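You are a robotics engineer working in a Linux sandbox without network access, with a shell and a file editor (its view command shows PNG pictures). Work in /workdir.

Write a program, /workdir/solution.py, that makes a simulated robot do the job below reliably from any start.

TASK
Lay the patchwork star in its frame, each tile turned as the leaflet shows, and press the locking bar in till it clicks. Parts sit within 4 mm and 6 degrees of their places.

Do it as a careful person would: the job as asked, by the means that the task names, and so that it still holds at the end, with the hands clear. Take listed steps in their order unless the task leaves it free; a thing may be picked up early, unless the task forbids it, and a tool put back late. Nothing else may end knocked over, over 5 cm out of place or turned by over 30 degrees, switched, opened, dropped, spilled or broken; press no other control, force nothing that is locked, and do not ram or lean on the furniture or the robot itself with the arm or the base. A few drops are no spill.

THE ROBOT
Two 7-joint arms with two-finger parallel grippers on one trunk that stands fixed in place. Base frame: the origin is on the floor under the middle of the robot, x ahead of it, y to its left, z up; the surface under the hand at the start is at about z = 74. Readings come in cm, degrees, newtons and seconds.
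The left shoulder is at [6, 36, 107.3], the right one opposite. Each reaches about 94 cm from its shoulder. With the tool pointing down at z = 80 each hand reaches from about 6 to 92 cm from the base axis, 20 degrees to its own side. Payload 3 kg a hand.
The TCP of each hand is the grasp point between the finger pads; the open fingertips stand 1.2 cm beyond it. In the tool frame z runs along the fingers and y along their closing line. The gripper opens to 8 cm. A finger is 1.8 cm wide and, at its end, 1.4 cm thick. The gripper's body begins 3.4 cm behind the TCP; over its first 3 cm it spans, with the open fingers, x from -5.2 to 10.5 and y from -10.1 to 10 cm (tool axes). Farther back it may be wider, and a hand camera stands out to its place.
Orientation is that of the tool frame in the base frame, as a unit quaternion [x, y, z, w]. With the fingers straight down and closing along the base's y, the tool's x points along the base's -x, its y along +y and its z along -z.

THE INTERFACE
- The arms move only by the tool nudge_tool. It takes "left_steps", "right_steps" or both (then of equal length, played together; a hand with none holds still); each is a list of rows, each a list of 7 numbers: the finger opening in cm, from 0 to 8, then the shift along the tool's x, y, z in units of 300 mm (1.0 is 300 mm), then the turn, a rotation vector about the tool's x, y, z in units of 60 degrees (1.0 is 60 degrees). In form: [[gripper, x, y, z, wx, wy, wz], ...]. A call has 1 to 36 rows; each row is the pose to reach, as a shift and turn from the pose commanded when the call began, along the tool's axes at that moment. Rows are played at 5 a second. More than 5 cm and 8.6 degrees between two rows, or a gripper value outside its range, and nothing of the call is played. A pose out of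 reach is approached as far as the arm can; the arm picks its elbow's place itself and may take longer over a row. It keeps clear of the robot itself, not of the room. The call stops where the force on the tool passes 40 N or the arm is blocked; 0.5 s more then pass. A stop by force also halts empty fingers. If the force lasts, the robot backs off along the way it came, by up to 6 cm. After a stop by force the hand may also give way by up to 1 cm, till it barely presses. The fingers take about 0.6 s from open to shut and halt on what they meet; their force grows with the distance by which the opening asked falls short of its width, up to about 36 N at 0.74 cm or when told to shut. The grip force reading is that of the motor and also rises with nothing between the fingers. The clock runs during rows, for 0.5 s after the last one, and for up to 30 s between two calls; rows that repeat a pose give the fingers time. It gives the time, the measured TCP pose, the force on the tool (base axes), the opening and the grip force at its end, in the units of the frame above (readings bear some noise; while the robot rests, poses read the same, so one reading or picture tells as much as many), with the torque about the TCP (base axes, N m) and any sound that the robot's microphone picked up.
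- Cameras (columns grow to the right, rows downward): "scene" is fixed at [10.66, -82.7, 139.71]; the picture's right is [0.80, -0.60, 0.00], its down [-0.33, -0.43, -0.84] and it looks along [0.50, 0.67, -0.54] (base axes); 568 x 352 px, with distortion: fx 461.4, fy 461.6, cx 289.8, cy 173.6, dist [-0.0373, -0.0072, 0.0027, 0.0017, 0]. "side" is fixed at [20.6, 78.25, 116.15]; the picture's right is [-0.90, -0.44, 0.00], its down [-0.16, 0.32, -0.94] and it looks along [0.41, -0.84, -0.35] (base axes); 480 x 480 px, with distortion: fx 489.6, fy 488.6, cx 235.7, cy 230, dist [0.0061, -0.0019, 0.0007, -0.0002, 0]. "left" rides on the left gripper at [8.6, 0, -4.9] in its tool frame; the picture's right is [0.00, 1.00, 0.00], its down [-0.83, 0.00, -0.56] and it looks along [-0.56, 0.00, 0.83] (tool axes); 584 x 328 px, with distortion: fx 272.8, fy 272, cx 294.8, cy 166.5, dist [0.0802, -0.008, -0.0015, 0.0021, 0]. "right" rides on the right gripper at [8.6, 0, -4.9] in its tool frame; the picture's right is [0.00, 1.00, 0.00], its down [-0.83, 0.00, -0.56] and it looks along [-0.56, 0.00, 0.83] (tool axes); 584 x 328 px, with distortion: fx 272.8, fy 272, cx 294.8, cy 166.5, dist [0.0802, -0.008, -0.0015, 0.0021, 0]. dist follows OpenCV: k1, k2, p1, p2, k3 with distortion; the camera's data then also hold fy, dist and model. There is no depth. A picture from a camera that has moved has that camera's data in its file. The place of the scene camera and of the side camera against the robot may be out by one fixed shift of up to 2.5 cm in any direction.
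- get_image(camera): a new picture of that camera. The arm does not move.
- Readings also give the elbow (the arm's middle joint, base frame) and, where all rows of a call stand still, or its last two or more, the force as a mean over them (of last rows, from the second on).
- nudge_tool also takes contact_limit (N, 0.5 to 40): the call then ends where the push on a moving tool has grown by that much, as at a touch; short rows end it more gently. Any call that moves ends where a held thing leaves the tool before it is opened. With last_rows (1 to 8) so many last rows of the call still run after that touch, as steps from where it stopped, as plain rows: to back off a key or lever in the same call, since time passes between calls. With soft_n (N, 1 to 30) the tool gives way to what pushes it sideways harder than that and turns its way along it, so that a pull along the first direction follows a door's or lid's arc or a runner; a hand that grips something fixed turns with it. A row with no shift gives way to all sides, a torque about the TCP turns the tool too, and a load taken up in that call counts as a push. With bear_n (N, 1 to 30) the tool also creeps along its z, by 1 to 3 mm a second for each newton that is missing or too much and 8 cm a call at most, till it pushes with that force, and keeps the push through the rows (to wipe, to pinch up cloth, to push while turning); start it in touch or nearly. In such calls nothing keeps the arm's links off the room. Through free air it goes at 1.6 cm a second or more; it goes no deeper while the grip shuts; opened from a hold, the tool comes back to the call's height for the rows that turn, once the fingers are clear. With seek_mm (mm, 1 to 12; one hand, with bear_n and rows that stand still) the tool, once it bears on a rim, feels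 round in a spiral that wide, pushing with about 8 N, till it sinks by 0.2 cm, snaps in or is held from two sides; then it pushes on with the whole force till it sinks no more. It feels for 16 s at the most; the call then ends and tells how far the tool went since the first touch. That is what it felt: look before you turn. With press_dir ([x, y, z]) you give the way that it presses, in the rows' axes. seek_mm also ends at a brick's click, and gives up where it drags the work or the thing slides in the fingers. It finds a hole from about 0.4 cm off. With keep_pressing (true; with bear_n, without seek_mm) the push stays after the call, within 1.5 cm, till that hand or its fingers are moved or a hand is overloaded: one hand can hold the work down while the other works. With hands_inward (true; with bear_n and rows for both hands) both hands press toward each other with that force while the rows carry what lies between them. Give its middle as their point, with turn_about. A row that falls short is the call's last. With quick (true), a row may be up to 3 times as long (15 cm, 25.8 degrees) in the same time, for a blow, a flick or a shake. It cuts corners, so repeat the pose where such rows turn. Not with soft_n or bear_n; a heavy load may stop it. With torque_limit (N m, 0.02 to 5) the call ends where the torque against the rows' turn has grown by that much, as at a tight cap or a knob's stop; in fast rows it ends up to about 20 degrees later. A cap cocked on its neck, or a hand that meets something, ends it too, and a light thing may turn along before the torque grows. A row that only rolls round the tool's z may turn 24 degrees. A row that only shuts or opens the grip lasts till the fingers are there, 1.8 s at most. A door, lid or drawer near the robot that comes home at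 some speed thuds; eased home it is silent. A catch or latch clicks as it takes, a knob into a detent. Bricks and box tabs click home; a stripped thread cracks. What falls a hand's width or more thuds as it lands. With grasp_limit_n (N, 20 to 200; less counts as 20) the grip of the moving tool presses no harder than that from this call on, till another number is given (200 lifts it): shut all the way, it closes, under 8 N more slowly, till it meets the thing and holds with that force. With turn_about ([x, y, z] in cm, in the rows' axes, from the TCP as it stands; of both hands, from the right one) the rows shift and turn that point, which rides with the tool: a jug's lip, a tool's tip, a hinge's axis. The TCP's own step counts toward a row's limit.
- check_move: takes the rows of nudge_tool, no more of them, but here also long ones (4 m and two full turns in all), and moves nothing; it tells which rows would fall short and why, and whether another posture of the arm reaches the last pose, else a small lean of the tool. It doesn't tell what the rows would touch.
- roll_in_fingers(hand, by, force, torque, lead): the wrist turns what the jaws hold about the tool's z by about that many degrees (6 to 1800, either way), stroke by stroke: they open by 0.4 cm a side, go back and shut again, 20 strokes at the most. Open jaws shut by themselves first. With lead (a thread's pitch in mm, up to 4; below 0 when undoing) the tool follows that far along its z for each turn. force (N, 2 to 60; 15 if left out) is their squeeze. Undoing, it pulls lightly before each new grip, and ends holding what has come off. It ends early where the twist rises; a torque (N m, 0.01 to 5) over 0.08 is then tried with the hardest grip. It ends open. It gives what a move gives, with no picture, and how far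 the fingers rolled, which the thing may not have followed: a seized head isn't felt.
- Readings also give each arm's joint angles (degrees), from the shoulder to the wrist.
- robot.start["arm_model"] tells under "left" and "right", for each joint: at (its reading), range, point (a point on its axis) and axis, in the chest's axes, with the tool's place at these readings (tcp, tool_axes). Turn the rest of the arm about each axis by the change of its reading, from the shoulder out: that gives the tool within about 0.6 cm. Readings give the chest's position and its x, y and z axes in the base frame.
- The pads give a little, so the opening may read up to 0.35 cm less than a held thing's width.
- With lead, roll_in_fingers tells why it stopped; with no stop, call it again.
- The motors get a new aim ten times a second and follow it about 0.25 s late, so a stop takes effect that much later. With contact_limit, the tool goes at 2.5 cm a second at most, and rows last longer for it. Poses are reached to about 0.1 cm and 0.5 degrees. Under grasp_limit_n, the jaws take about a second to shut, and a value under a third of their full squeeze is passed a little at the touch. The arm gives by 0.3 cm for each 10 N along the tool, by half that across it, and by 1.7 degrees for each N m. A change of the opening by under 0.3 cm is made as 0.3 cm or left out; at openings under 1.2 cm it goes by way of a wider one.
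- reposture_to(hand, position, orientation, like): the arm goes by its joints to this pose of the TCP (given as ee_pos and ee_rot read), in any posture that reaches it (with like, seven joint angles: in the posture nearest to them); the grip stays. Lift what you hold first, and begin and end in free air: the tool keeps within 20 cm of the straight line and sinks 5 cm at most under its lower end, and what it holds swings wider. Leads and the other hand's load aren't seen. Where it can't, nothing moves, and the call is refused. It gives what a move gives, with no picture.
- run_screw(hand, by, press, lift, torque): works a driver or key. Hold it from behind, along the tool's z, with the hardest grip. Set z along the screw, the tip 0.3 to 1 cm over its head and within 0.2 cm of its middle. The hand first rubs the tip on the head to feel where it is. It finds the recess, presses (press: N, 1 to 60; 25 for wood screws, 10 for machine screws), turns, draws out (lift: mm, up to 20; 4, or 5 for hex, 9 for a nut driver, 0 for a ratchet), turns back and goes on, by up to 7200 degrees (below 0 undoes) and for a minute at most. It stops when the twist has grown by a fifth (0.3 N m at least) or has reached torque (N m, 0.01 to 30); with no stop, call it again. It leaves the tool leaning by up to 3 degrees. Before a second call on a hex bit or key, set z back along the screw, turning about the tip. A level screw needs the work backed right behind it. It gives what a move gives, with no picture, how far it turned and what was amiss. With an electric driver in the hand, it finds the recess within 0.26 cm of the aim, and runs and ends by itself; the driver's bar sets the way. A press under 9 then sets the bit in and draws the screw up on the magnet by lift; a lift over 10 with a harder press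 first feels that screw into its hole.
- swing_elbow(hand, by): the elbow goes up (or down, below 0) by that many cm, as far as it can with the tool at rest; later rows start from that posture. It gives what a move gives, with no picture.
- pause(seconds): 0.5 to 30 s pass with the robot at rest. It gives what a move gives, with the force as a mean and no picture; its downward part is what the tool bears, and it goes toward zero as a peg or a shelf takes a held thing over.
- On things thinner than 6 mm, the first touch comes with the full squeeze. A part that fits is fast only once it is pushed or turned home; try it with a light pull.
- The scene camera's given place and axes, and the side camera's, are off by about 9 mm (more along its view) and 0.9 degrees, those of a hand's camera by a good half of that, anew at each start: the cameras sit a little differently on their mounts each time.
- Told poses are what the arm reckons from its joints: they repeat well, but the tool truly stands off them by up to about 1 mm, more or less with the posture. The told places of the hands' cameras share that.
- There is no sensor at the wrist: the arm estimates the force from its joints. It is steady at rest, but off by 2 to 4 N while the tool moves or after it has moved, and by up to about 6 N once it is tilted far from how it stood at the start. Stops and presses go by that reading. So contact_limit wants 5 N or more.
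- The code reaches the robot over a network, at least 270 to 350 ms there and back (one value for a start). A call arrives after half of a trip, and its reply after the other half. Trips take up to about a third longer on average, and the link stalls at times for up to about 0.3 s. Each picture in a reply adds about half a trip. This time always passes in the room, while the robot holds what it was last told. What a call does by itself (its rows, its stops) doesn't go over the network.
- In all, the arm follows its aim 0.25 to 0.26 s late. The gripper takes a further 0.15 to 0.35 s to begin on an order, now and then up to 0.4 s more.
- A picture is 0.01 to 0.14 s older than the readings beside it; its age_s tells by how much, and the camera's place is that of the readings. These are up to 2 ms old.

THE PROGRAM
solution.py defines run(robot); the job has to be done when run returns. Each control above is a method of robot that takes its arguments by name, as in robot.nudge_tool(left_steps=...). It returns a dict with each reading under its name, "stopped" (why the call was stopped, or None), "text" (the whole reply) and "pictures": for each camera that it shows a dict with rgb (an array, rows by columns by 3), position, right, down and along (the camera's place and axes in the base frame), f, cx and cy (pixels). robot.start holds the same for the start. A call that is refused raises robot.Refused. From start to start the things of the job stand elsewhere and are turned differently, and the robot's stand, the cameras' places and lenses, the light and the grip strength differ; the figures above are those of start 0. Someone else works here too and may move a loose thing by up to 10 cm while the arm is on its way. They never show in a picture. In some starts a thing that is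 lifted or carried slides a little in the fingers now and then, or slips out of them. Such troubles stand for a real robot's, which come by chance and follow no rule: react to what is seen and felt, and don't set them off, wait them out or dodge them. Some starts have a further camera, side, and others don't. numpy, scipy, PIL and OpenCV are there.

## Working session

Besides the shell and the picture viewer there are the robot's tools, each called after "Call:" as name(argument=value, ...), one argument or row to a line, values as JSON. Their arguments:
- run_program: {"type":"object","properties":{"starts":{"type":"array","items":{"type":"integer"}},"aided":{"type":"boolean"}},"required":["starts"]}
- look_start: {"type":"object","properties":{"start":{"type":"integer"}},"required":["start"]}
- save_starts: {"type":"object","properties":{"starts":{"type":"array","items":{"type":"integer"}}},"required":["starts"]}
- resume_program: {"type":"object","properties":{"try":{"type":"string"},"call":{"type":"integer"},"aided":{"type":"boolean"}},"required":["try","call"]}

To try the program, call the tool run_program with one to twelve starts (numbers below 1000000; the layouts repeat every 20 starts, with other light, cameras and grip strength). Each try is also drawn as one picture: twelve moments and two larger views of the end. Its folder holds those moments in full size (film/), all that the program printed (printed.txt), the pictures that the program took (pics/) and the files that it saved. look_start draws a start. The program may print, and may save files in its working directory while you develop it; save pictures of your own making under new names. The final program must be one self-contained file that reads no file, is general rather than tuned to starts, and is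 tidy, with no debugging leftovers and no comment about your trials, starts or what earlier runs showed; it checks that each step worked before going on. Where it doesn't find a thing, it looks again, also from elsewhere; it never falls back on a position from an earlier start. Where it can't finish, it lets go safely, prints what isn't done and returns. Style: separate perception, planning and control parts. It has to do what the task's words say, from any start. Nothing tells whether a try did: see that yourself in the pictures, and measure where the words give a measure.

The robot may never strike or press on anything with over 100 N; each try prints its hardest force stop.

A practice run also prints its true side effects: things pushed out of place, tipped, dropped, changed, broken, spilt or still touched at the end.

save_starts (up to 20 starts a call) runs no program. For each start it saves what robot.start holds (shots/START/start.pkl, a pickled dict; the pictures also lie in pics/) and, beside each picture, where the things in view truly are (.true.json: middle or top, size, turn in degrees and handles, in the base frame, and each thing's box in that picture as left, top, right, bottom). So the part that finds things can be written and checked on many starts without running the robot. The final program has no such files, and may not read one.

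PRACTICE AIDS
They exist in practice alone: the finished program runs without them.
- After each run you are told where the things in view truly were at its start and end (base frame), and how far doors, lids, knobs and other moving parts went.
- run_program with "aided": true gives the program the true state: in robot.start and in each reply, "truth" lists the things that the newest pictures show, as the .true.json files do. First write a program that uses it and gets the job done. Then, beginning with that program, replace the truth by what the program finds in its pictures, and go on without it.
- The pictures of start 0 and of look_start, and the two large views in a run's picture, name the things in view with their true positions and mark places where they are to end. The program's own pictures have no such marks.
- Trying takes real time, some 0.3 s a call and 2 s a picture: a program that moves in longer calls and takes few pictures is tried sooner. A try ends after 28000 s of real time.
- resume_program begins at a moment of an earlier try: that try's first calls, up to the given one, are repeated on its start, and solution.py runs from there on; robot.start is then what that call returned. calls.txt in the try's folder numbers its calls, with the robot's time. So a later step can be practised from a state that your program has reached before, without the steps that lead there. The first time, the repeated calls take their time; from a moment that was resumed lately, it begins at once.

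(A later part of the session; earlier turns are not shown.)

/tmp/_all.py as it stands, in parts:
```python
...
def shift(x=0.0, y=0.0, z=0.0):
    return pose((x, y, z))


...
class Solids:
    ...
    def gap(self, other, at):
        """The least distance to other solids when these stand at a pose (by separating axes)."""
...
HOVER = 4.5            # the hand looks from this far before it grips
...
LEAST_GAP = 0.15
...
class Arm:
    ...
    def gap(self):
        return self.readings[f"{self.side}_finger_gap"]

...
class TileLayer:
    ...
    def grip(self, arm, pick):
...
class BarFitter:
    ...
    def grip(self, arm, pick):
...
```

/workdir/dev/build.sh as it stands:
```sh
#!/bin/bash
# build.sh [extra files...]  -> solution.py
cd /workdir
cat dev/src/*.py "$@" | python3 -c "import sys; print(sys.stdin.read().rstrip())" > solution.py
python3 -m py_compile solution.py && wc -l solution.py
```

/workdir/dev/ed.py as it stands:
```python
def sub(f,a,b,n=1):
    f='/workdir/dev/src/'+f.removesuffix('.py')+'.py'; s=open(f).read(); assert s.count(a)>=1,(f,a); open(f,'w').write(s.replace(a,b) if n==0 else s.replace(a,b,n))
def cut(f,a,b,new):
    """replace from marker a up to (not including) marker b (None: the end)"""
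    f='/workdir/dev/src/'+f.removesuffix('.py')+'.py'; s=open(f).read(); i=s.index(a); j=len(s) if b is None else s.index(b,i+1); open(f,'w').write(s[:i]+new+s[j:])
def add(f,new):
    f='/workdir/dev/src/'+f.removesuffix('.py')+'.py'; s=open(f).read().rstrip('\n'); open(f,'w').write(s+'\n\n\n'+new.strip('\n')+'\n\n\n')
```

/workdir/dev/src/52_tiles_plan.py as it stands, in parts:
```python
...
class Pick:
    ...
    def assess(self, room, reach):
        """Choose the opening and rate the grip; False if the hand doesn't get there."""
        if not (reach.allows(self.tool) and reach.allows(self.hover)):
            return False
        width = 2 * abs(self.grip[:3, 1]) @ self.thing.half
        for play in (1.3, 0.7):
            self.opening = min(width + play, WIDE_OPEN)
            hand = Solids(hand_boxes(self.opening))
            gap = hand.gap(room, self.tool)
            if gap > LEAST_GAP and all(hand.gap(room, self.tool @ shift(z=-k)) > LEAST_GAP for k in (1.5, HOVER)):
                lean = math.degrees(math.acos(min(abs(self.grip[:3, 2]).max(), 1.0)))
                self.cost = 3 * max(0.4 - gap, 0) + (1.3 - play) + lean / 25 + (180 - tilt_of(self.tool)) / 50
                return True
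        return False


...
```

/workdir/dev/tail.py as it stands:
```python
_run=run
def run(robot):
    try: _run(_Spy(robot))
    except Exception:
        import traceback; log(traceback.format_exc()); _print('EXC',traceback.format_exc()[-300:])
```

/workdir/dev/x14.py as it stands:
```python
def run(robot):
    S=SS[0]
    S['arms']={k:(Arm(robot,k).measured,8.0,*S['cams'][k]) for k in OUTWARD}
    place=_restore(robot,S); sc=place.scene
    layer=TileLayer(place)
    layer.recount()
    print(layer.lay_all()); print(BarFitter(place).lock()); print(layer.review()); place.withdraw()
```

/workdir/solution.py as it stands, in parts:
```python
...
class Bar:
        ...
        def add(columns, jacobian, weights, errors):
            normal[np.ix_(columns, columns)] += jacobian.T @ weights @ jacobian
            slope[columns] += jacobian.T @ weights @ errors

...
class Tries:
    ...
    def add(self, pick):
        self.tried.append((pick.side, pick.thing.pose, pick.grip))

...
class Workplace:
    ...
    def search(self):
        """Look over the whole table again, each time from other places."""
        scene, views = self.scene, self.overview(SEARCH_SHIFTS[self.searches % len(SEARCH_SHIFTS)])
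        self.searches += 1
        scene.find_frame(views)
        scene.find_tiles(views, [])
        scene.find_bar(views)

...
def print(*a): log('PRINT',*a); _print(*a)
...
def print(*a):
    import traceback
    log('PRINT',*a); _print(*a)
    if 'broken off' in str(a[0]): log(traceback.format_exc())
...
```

```bash
cd /workdir; python3 - <<'EOF'
exec(open('dev/ed.py').read())
sub('52_tiles_plan','''        width = 2 * abs(self.grip[:3, 1]) @ self.thing.half
''','''        width = 2 * abs(self.grip[:3, 1]) @ self.thing.half
        on_the_way = (self.hover, self.tool @ shift(z=-1.5), shift(z=HOVER) @ self.tool)
''')
sub('52_tiles_plan','''all(hand.gap(room, self.tool @ shift(z=-k)) > LEAST_GAP for k in (1.5, HOVER)):''','''all(hand.gap(room, p) > LEAST_GAP for p in on_the_way):''')
EOF
grep -n "assess" dev/src/*.py; python3 dev/t70.py 20 1; dev/build.sh dev/debug.py dev/st.py dev/x14.py dev/tail.py
```

```text
dev/src/52_tiles_plan.py:86:    def assess(self, room, reach):
dev/src/52_tiles_plan.py:132:                  if pick.assess(room, reaches[pick.side])]
dev/src/52_tiles_plan.py:144:            if pick.assess(room, reach):
dev/src/52_tiles_plan.py:206:    return reach.allows(pick.tool, 3.0) and pick.assess(room, reach) and pick.cost < 1.5
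dev/src/54_bar_plan.py:57:        picks = [pick for pick in picks if pick.assess(room, reaches[pick.side])]
dev/src/54_bar_plan.py:73:        if pick.assess(room, reach):
dev/src/74_tile_layer.py:133:        if not pick.assess(scene.room(without=tile), arm.reach) or not arm.fly([pick.hover], opening=pick.opening):
2 drags 6 FAIL [] [ 94.26 -37.09] in leaflet [  4.7  -33.09] end [  1.12 -34.44]
4 drags 0 FAIL ['no way back'] [ 84.82 -27.36] in leaflet [  6.93 -33.3 ] end [  6.93 -33.3 ]
7 drags 0 FAIL ['no drag (0 planned)'] [97.77 24.57] in leaflet [ 9.6  29.15] end [ 9.6  29.15]
7 drags 6 FAIL [] [93.65 27.06] in leaflet [ 5.55 31.75] end [ 2.06 33.31]
7 drags 0 FAIL ['no drag (0 planned)'] [96.21 21.35] in leaflet [ 7.95 25.97] end [ 7.95 25.97]
8 drags 0 FAIL ['no drag (0 planned)'] [ 85.46 -27.68] in leaflet [  6.42 -24.91] end [  6.42 -24.91]
11 drags 0 FAIL ['no drag (0 planned)'] [92.66 25.73] in leaflet [ 5.13 24.78] end [ 5.13 24.78]
11 drags 0 FAIL ['no drag (0 planned)'] [95.88 38.2 ] in leaflet [ 8.51 37.21] end [ 8.51 37.21]
178 cases 38 drags 8 fail
2808 solution.py
```

Call:
resume_program(
  try="027_start97",
  call=526,
)

```text
start 97: the program ran to its end; ended at 1390 s after 308 calls; force stops 0; side effects: none; picture: runs/030_start97/film.png
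truly, at the start (base frame, cm): plain tile middle [47.0, 10.4, 75.8], turned 159.0 degrees; star point tile middle [79.9, 32.3, 75.4], turned 159.0 degrees; star point tile middle [78.4, -39.3, 75.6], turned 90.0 degrees; plain tile middle [51.8, 18.4, 75.9], turned 23.0 degrees; star point tile middle [60.8, 35.7, 75.9], turned -123.0 degrees; pinwheel tile middle [52.3, -31.0, 75.9], turned 59.0 degrees; pinwheel tile middle [78.5, 22.8, 75.6], turned -142.0 degrees; star point tile middle [72.1, -22.1, 75.9], turned -26.0 degrees; star point tile middle [63.5, 13.2, 75.9], turned -7.0 degrees; pinwheel tile middle [60.1, 20.7, 75.9], turned -96.0 degrees; pinwheel tile middle [62.1, -37.0, 75.9], turned -176.0 degrees; star point tile middle [62.9, -18.8, 75.9], turned 57.0 degrees; plain tile middle [70.8, -39.3, 75.9], turned -171.0 degrees; star point tile middle [72.0, 37.6, 75.9], turned -108.0 degrees; star point tile middle [62.4, -28.9, 75.9], turned 3.0 degrees; plain tile middle [51.2, -39.1, 75.9], turned 60.0 degrees
truly, at the end (base frame, cm): plain tile middle [69.0, -10.4, 76.7], turned -90.0 degrees; star point tile middle [55.7, -6.1, 76.7], turned -90.0 degrees; star point tile middle [55.7, -1.7, 76.7], turned 0.0 degrees; plain tile middle [69.0, 2.8, 76.7], turned -90.0 degrees; star point tile middle [64.5, 2.8, 76.7], turned -90.0 degrees; pinwheel tile middle [64.6, -6.2, 76.7], turned 0.0 degrees; pinwheel tile middle [60.2, -6.1, 76.7], turned -90.0 degrees; star point tile middle [60.1, -10.7, 76.7], turned 90.0 degrees; star point tile middle [69.0, -6.0, 76.7], turned -180.0 degrees; pinwheel tile middle [64.6, -1.6, 76.7], turned 90.0 degrees; pinwheel tile middle [60.2, -1.6, 76.7], turned -180.0 degrees; star point tile middle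 [69.0, -1.6, 76.7], turned 90.0 degrees; plain tile middle [55.7, 2.7, 76.7], turned -90.0 degrees; star point tile middle [60.1, 2.8, 76.7], turned -180.0 degrees; star point tile middle [64.6, -10.6, 76.7], turned 0.0 degrees; plain tile middle [55.7, -10.6, 76.7], turned 90.0 degrees
the star tile of row 4, place 3: seen from near, the grip had no room
True
True
[]
```

```bash
cd /workdir; sed -n 10,60p runs/030_start97/log.txt | cut -c1-260; grep -n -B14 -A25 "had no room" runs/030_start97/log.txt | cut -c1-260
```

```text
  #11 pic 2 right
track_frame -> True (62.43 -4.09 75.75 y0.1 t0.0)
measure_laid -> off [-0.06  0.12] -0.0
review -> []
work_at STATE #11
bring_tile ======== the pinwheel tile of row 3, place 3
drag 
  #13 880s r (45.00 -45.00 103.95 y-0 t0) e [0.03 0.04 0.06] 0.3 F [1.  1.2 0.6] gap 7.94/8.0 q7 -14/13  
  #15 886s l (88.11 21.62 79.73 y110 t45) e [-0.13 -0.1  -0.04] 0.3 F [-1.2 -1.7 -0.4] gap 0.00/0.0 q7 85/98  
  #16 888s l (88.11 21.62 77.23 y110 t45) e [0.04 0.07 0.12] 0.2 F [-2.  -0.7  1.1] gap 0.00/0.0 q7 85/96  
  #17 890s l (88.11 21.62 77.23 y110 t45) e [0.04 0.08 0.11] 0.3 F [-2.6 -1.3  3.3] gap 0.00/0.0 q7 85/96  
  #18 895s l (84.61 25.23 77.34 y110 t45) e [ 0.13 -0.15 -0.03] 0.3 F [-1.6 -4.5  5. ] gap 0.00/0.0 q7 76/94  
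  #19 896s l (84.74 25.08 80.31 y110 t45) e [-0.11  0.14 -0.41] 0.3 F [-1.7 -2.  -2.6] gap 0.00/0.0 q7 78/95  
  #21 902s l (73.98 21.09 89.08 y20 t25) e [-0.01 -0.08 -0.08] 0.3 F [-2.3 -0.8  1.1] gap 8.02/8.0 q7 51/39  
  #22 pic 3 left
update_tiles -> sta(79.95 32.33 75.38 y159.7 t14.9) pin(84.91 24.79 74.84 y-140.5 t0.0)
  #24 906s l (45.00 45.00 103.95 y0 t0) e [-0.05 -0.07  0.  ] 0.5 F [-1.9 -0.4  0.8] gap 8.02/8.0 q7 -5/-13  
  #26 910s r (64.31 -4.09 94.82 y-0 t20) e [-0.04  0.06 -0.07] 0.3 F [0.7 0.1 1.3] gap 7.94/8.0 q7 31/-29  
  #27 pic 4 right
track_frame -> True (62.42 -4.09 75.75 y0.1 t0.0)
  #29 912s r (71.37 -1.79 86.26 y-0 t12) e [ 0.02 -0.03 -0.03] 0.4 F [ 1.5 -1.4 -0.2] gap 7.94/8.0 q7 30/-27  
  #30 pic 5 right
track_frame -> True (62.40 -4.11 75.75 y0.0 t0.0)
measure_laid -> off [-0.11  0.12] -0.3
  #32 915s r (71.36 -6.24 86.26 y0 t12) e [-0.04 -0.06 -0.02] 0.3 F [ 1.1 -0.3 -1. ] gap 7.94/8.0 q7 28/-23  
  #33 pic 6 right
track_frame -> True (62.41 -4.09 75.75 y0.1 t0.0)
measure_laid -> off [-0.06  0.13] 0.2
review -> []
work_at STATE #33
bring_tile ======== the pinwheel tile of row 3, place 3
  #35 920s r (45.00 -45.00 103.95 y-0 t0) e [-0.02  0.04  0.07] 0.4 F [0.7 0.5 0.7] gap 7.94/8.0 q7 -14/13  
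  #37 924s l (84.74 25.39 80.16 y-74 t8) e [-0.   -0.07 -0.02] 0.2 F [-1.4 -1.3 -0.2] gap 7.11/7.1 q7 -74/-70  
approach -> left pinwheel (84.91 24.79 74.84 y-140.5 t0.0) cost 15.5 open 7.1 grip [-0.   -0.    0.86]
  #38 pic 7 left
update_tiles -> sta(79.95 32.33 75.38 y159.7 t14.9) pin(84.79 24.63 74.82 y-140.1 t0.0)
  #39 926s l (84.62 25.23 80.14 y-74 t8) e [-0.05 -0.04 -0.  ] 0.2 F [-1.2 -0.9  0.4] gap 7.11/7.1 q7 -73/-69  
  #40 929s l (84.79 24.63 75.69 y-74 t8) e [-0.   -0.03 -0.01] 0.2 F [-2.1  0.6  0.5] gap 7.11/7.1 q7 -73/-69  
  #41 931s l (84.79 24.63 75.69 y-74 t8) e [ 0.01 -0.03  0.03] 0.3 F [-1.8  0.8  2.1] gap 4.90/3.5 q7 -73/-69  
  #42 933s l (84.79 24.63 81.31 y-74 t8) e [-0.04 -0.04  0.03] 0.2 F [-1.8 -0.2 -0.7] gap 4.90/3.5 q7 -72/-68  
  #43 pic 8 left
measure_held -> [ 0.24 -0.06  0.82] z-axis [-0.15  0.02 -0.99] x-axis [-0.23 -0.97  0.02] was [ 0.12 -0.    0.86] z-axis [-0.14 -0.   -0.99] x-axis [-0.4  -0.91  0.06]
  #44 pic 9 left
measure_held -> [ 0.23 -0.06  0.84] z-axis [-0.14  0.02 -0.99] x-axis [-0.23 -0.97  0.01] was [ 0.24 -0.06  0.82] z-axis [-0.15  0.02 -0.99] x-axis [-0.23 -0.97  0.02]
set_aside 
  #46 938s l (71.94 24.33 81.31 y-74 t8) e [-0.05 -0.03  0.02] 0.3 F [-1.1 -1.2  0.7] gap 4.90/3.5 q7 -76/-67  
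  #47 941s l (71.94 24.33 76.76 y-74 t8) e [-0.    0.01 -0.05] 0.3 F [-2.3 -0.5  0.2] gap 4.90/3.5 q7 -77/-68  
  #48 942s l (71.94 24.33 76.76 y-74 t8) e [-0.   -0.01 -0.04] 0.4 F [-2.1  0.9 -0.5] gap 5.59/5.6 q7 -77/-67  
  #49 944s l (71.94 24.33 80.76 y-74 t8) e [-0.03 -0.02 -0.03] 0.4 F [-2.1 -0.2 -0.1] gap 5.59/5.6 q7 -76/-67  
  #51 948s l (45.00 45.00 103.95 y0 t0) e [-0.04 -0.01  0.  ] 0.4 F [-0.9 -1.   0.8] gap 7.98/8.0 q7 -6/-13  
  #53 952s r (64.28 -4.09 94.82 y-0 t20) e [-0.08  0.04 -0.04] 0.5 F [ 0.   0.7 -0.5] gap 7.94/8.0 q7 32/-28  
187-  #155 1114s r (49.55 -1.81 77.76 y90 t8) e [-0.06  0.06 -0.05] 0.1 F [1.8 0.3 1.2] gap 0.00/0.0 q7 -19/49  
188-  #156 1116s r (52.25 -1.81 77.76 y90 t8) e [-0.03  0.04 -0.07] 0.2 F [-1.5 -0.8 -0.2] gap 0.00/0.0 q7 -22/50  
189-  #157 1118s r (51.85 -1.81 80.76 y90 t8) e [-0.05  0.03 -0.08] 0.2 F [-1.2 -0.2 -0.2] gap 0.00/0.0 q7 -23/50  
190-  #159 1120s r (55.86 0.42 86.26 y90 t12) e [-0.09  0.05  0.02] 0.3 F [ 2.  -0.1  0.2] gap 8.02/8.0 q7 -28/51  
191-  #160 pic 28 right
192-track_frame -> True (62.39 -4.12 75.75 y0.0 t0.0)
193-measure_laid -> off [ 0.17 -0.12] 0.2
194-work_at STATE #160
195-bring_tile ======== the star tile of row 4, place 3
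196-  #162 1125s r (45.00 -45.00 103.95 y-0 t0) e [-0.13  0.11  0.07] 0.3 F [ 0.6 -0.5  0.6] gap 8.02/8.0 q7 -22/13  
197-  #165 1132s l (80.66 32.08 80.69 y160 t7) e [-0.03 -0.01 -0.12] 0.6 F [-1.  -1.1  0.9] gap 5.66/5.7 q7 -202/-197  
198-approach -> left star (79.95 32.33 75.38 y159.7 t14.9) cost 1.0 open 5.7 grip [0.   0.   0.86]
199-  #166 pic 29 left
200-update_tiles -> sta(79.83 32.30 75.43 y159.0 t14.7)
201:PRINT the star tile of row 4, place 3: seen from near, the grip had no room
202-  #169 1141s l (45.00 45.00 103.95 y0 t0) e [-0.06 -0.02 -0.08] 0.5 F [0.1 0.2 0. ] gap 7.94/8.0 q7 6/-13  
203-  #171 1145s r (64.27 -4.12 94.82 y-0 t20) e [ 0.02  0.03 -0.08] 0.4 F [ 1.9 -0.4  0.8] gap 8.02/8.0 q7 37/-28  
204-  #172 pic 30 right
205-track_frame -> True (62.39 -4.11 75.75 y0.1 t0.0)
206-  #174 1148s r (71.34 -1.81 86.26 y0 t12) e [ 0.03 -0.02 -0.1 ] 0.4 F [-0.7  0.9  0.9] gap 8.02/8.0 q7 36/-27  
207-  #175 pic 31 right
208-track_frame -> True (62.41 -4.08 75.75 y0.0 t0.0)
209-measure_laid -> off [-0.11  0.15] 0.1
210-  #177 1150s r (71.37 -6.22 86.26 y0 t12) e [ 0.09 -0.04 -0.02] 0.4 F [1.2 0.  0.8] gap 8.02/8.0 q7 34/-24  
211-  #178 pic 32 right
212-track_frame -> True (62.42 -4.09 75.75 y0.0 t0.0)
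213-measure_laid -> off [-0.06  0.12] 0.4
214-review -> []
215-work_at STATE #178
216-bring_tile ======== the star tile of row 4, place 3
217-  #180 1155s r (45.00 -45.00 103.95 y-0 t0) e [0.04 0.05 0.04] 0.3 F [ 1.1 -0.1 -0.5] gap 8.02/8.0 q7 -24/13  
218-  #183 1162s l (79.27 32.38 80.84 y159 t10) e [-0.01  0.05  0.06] 0.3 F [-0.6 -0.4  0.8] gap 5.66/5.7 q7 -209/-199  
219-approach -> left star (79.83 32.30 75.43 y159.0 t14.7) cost 1.5 open 5.7 grip [0.   0.   1.02]
220-  #184 pic 33 left
221-update_tiles -> sta(79.85 32.28 75.37 y159.6 t14.1)
222-  #185 1164s l (79.29 32.52 80.77 y160 t11) e [-0.   -0.07  0.16] 0.4 F [ 0.3 -2.2  0.8] gap 5.66/5.7 q7 -209/-199  
223-  #186 1168s l (80.08 32.20 76.35 y160 t11) e [-0.03  0.04 -0.05] 0.4 F [-0.8 -0.5  1. ] gap 5.66/5.7 q7 -198/-199  
224-  #187 1169s l (80.08 32.20 76.35 y160 t11) e [-0.02  0.03 -0.09] 0.4 F [-1.1  0.2  0.8] gap 4.33/3.5 q7 -198/-199  
225-  #188 1171s l (80.08 32.20 81.95 y160 t11) e [-0.    0.11 -0.1 ] 0.4 F [ 0.  -0.8 -0.2] gap 4.33/3.5 q7 -197/-199  
226-  #189 pic 34 left
```

View /workdir/runs/030_start97/film.png

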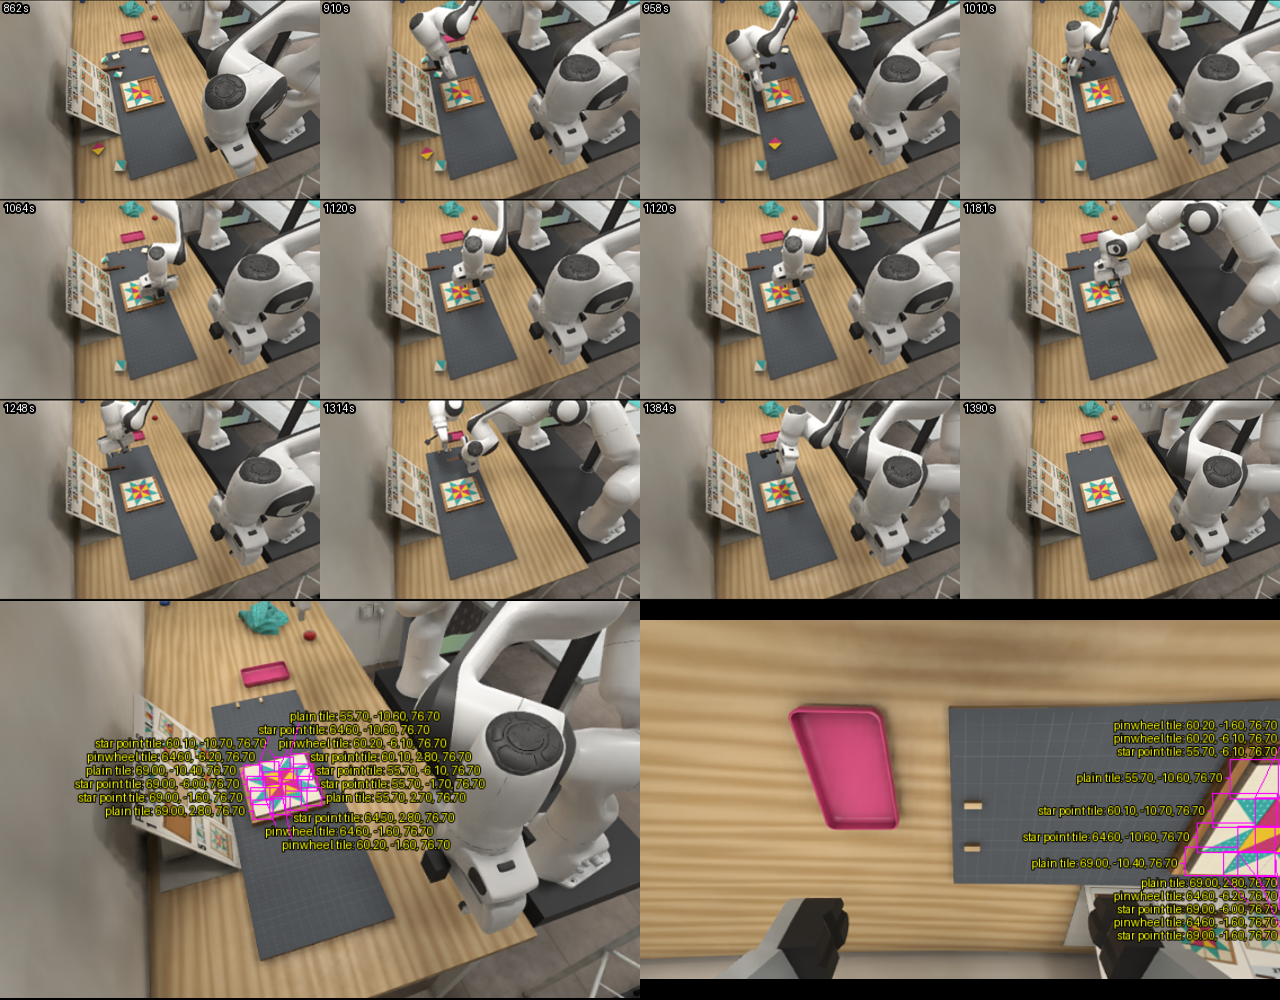

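```bash
cd /workdir; dev/build.sh; python3 -m pyflakes solution.py 2>&1 | head; awk 'length>120' solution.py | wc -l; python3 - <<'EOF'
import ast,re
s=open('/workdir/solution.py').read(); t=ast.parse(s)
names=set()
for n in ast.walk(t):
    if isinstance(n,(ast.FunctionDef,ast.ClassDef)): names.add(n.name)
for n in t.body:
    if isinstance(n,ast.Assign):
        for m in ast.walk(n.targets[0]):
            if isinstance(m,ast.Name): names.add(m.id)
print([n for n in sorted(names) if len(re.findall(r'\b'+n+r'\b',s))<2])
print([l for l in s.split('\n') if re.search(r'open\(|pickle|truth|start ?\d|trial|debug|TODO',l)])
EOF
grep -n "print(" solution.py
```

```text
2709 solution.py
python3.13: No module named pyflakes
0
['__str__']
[]
1263:        self.loose = [tile for tile in self.loose if not self.is_print(tile.pose)]
1299:        if self.is_print(slid_to(tile.pose, view, self.table_z + TILE_HALF[2])):
1305:    def is_print(self, p):
2244:            print(f"{cell}: {setback}")
2501:                print(f"the locking bar: {setback}")
2705:        print(f"The work was broken off: {trouble!r}")
2709:    print("Not done: " + "; ".join(undone) + "." if undone else "The star is laid and the bar has clicked home.")
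```

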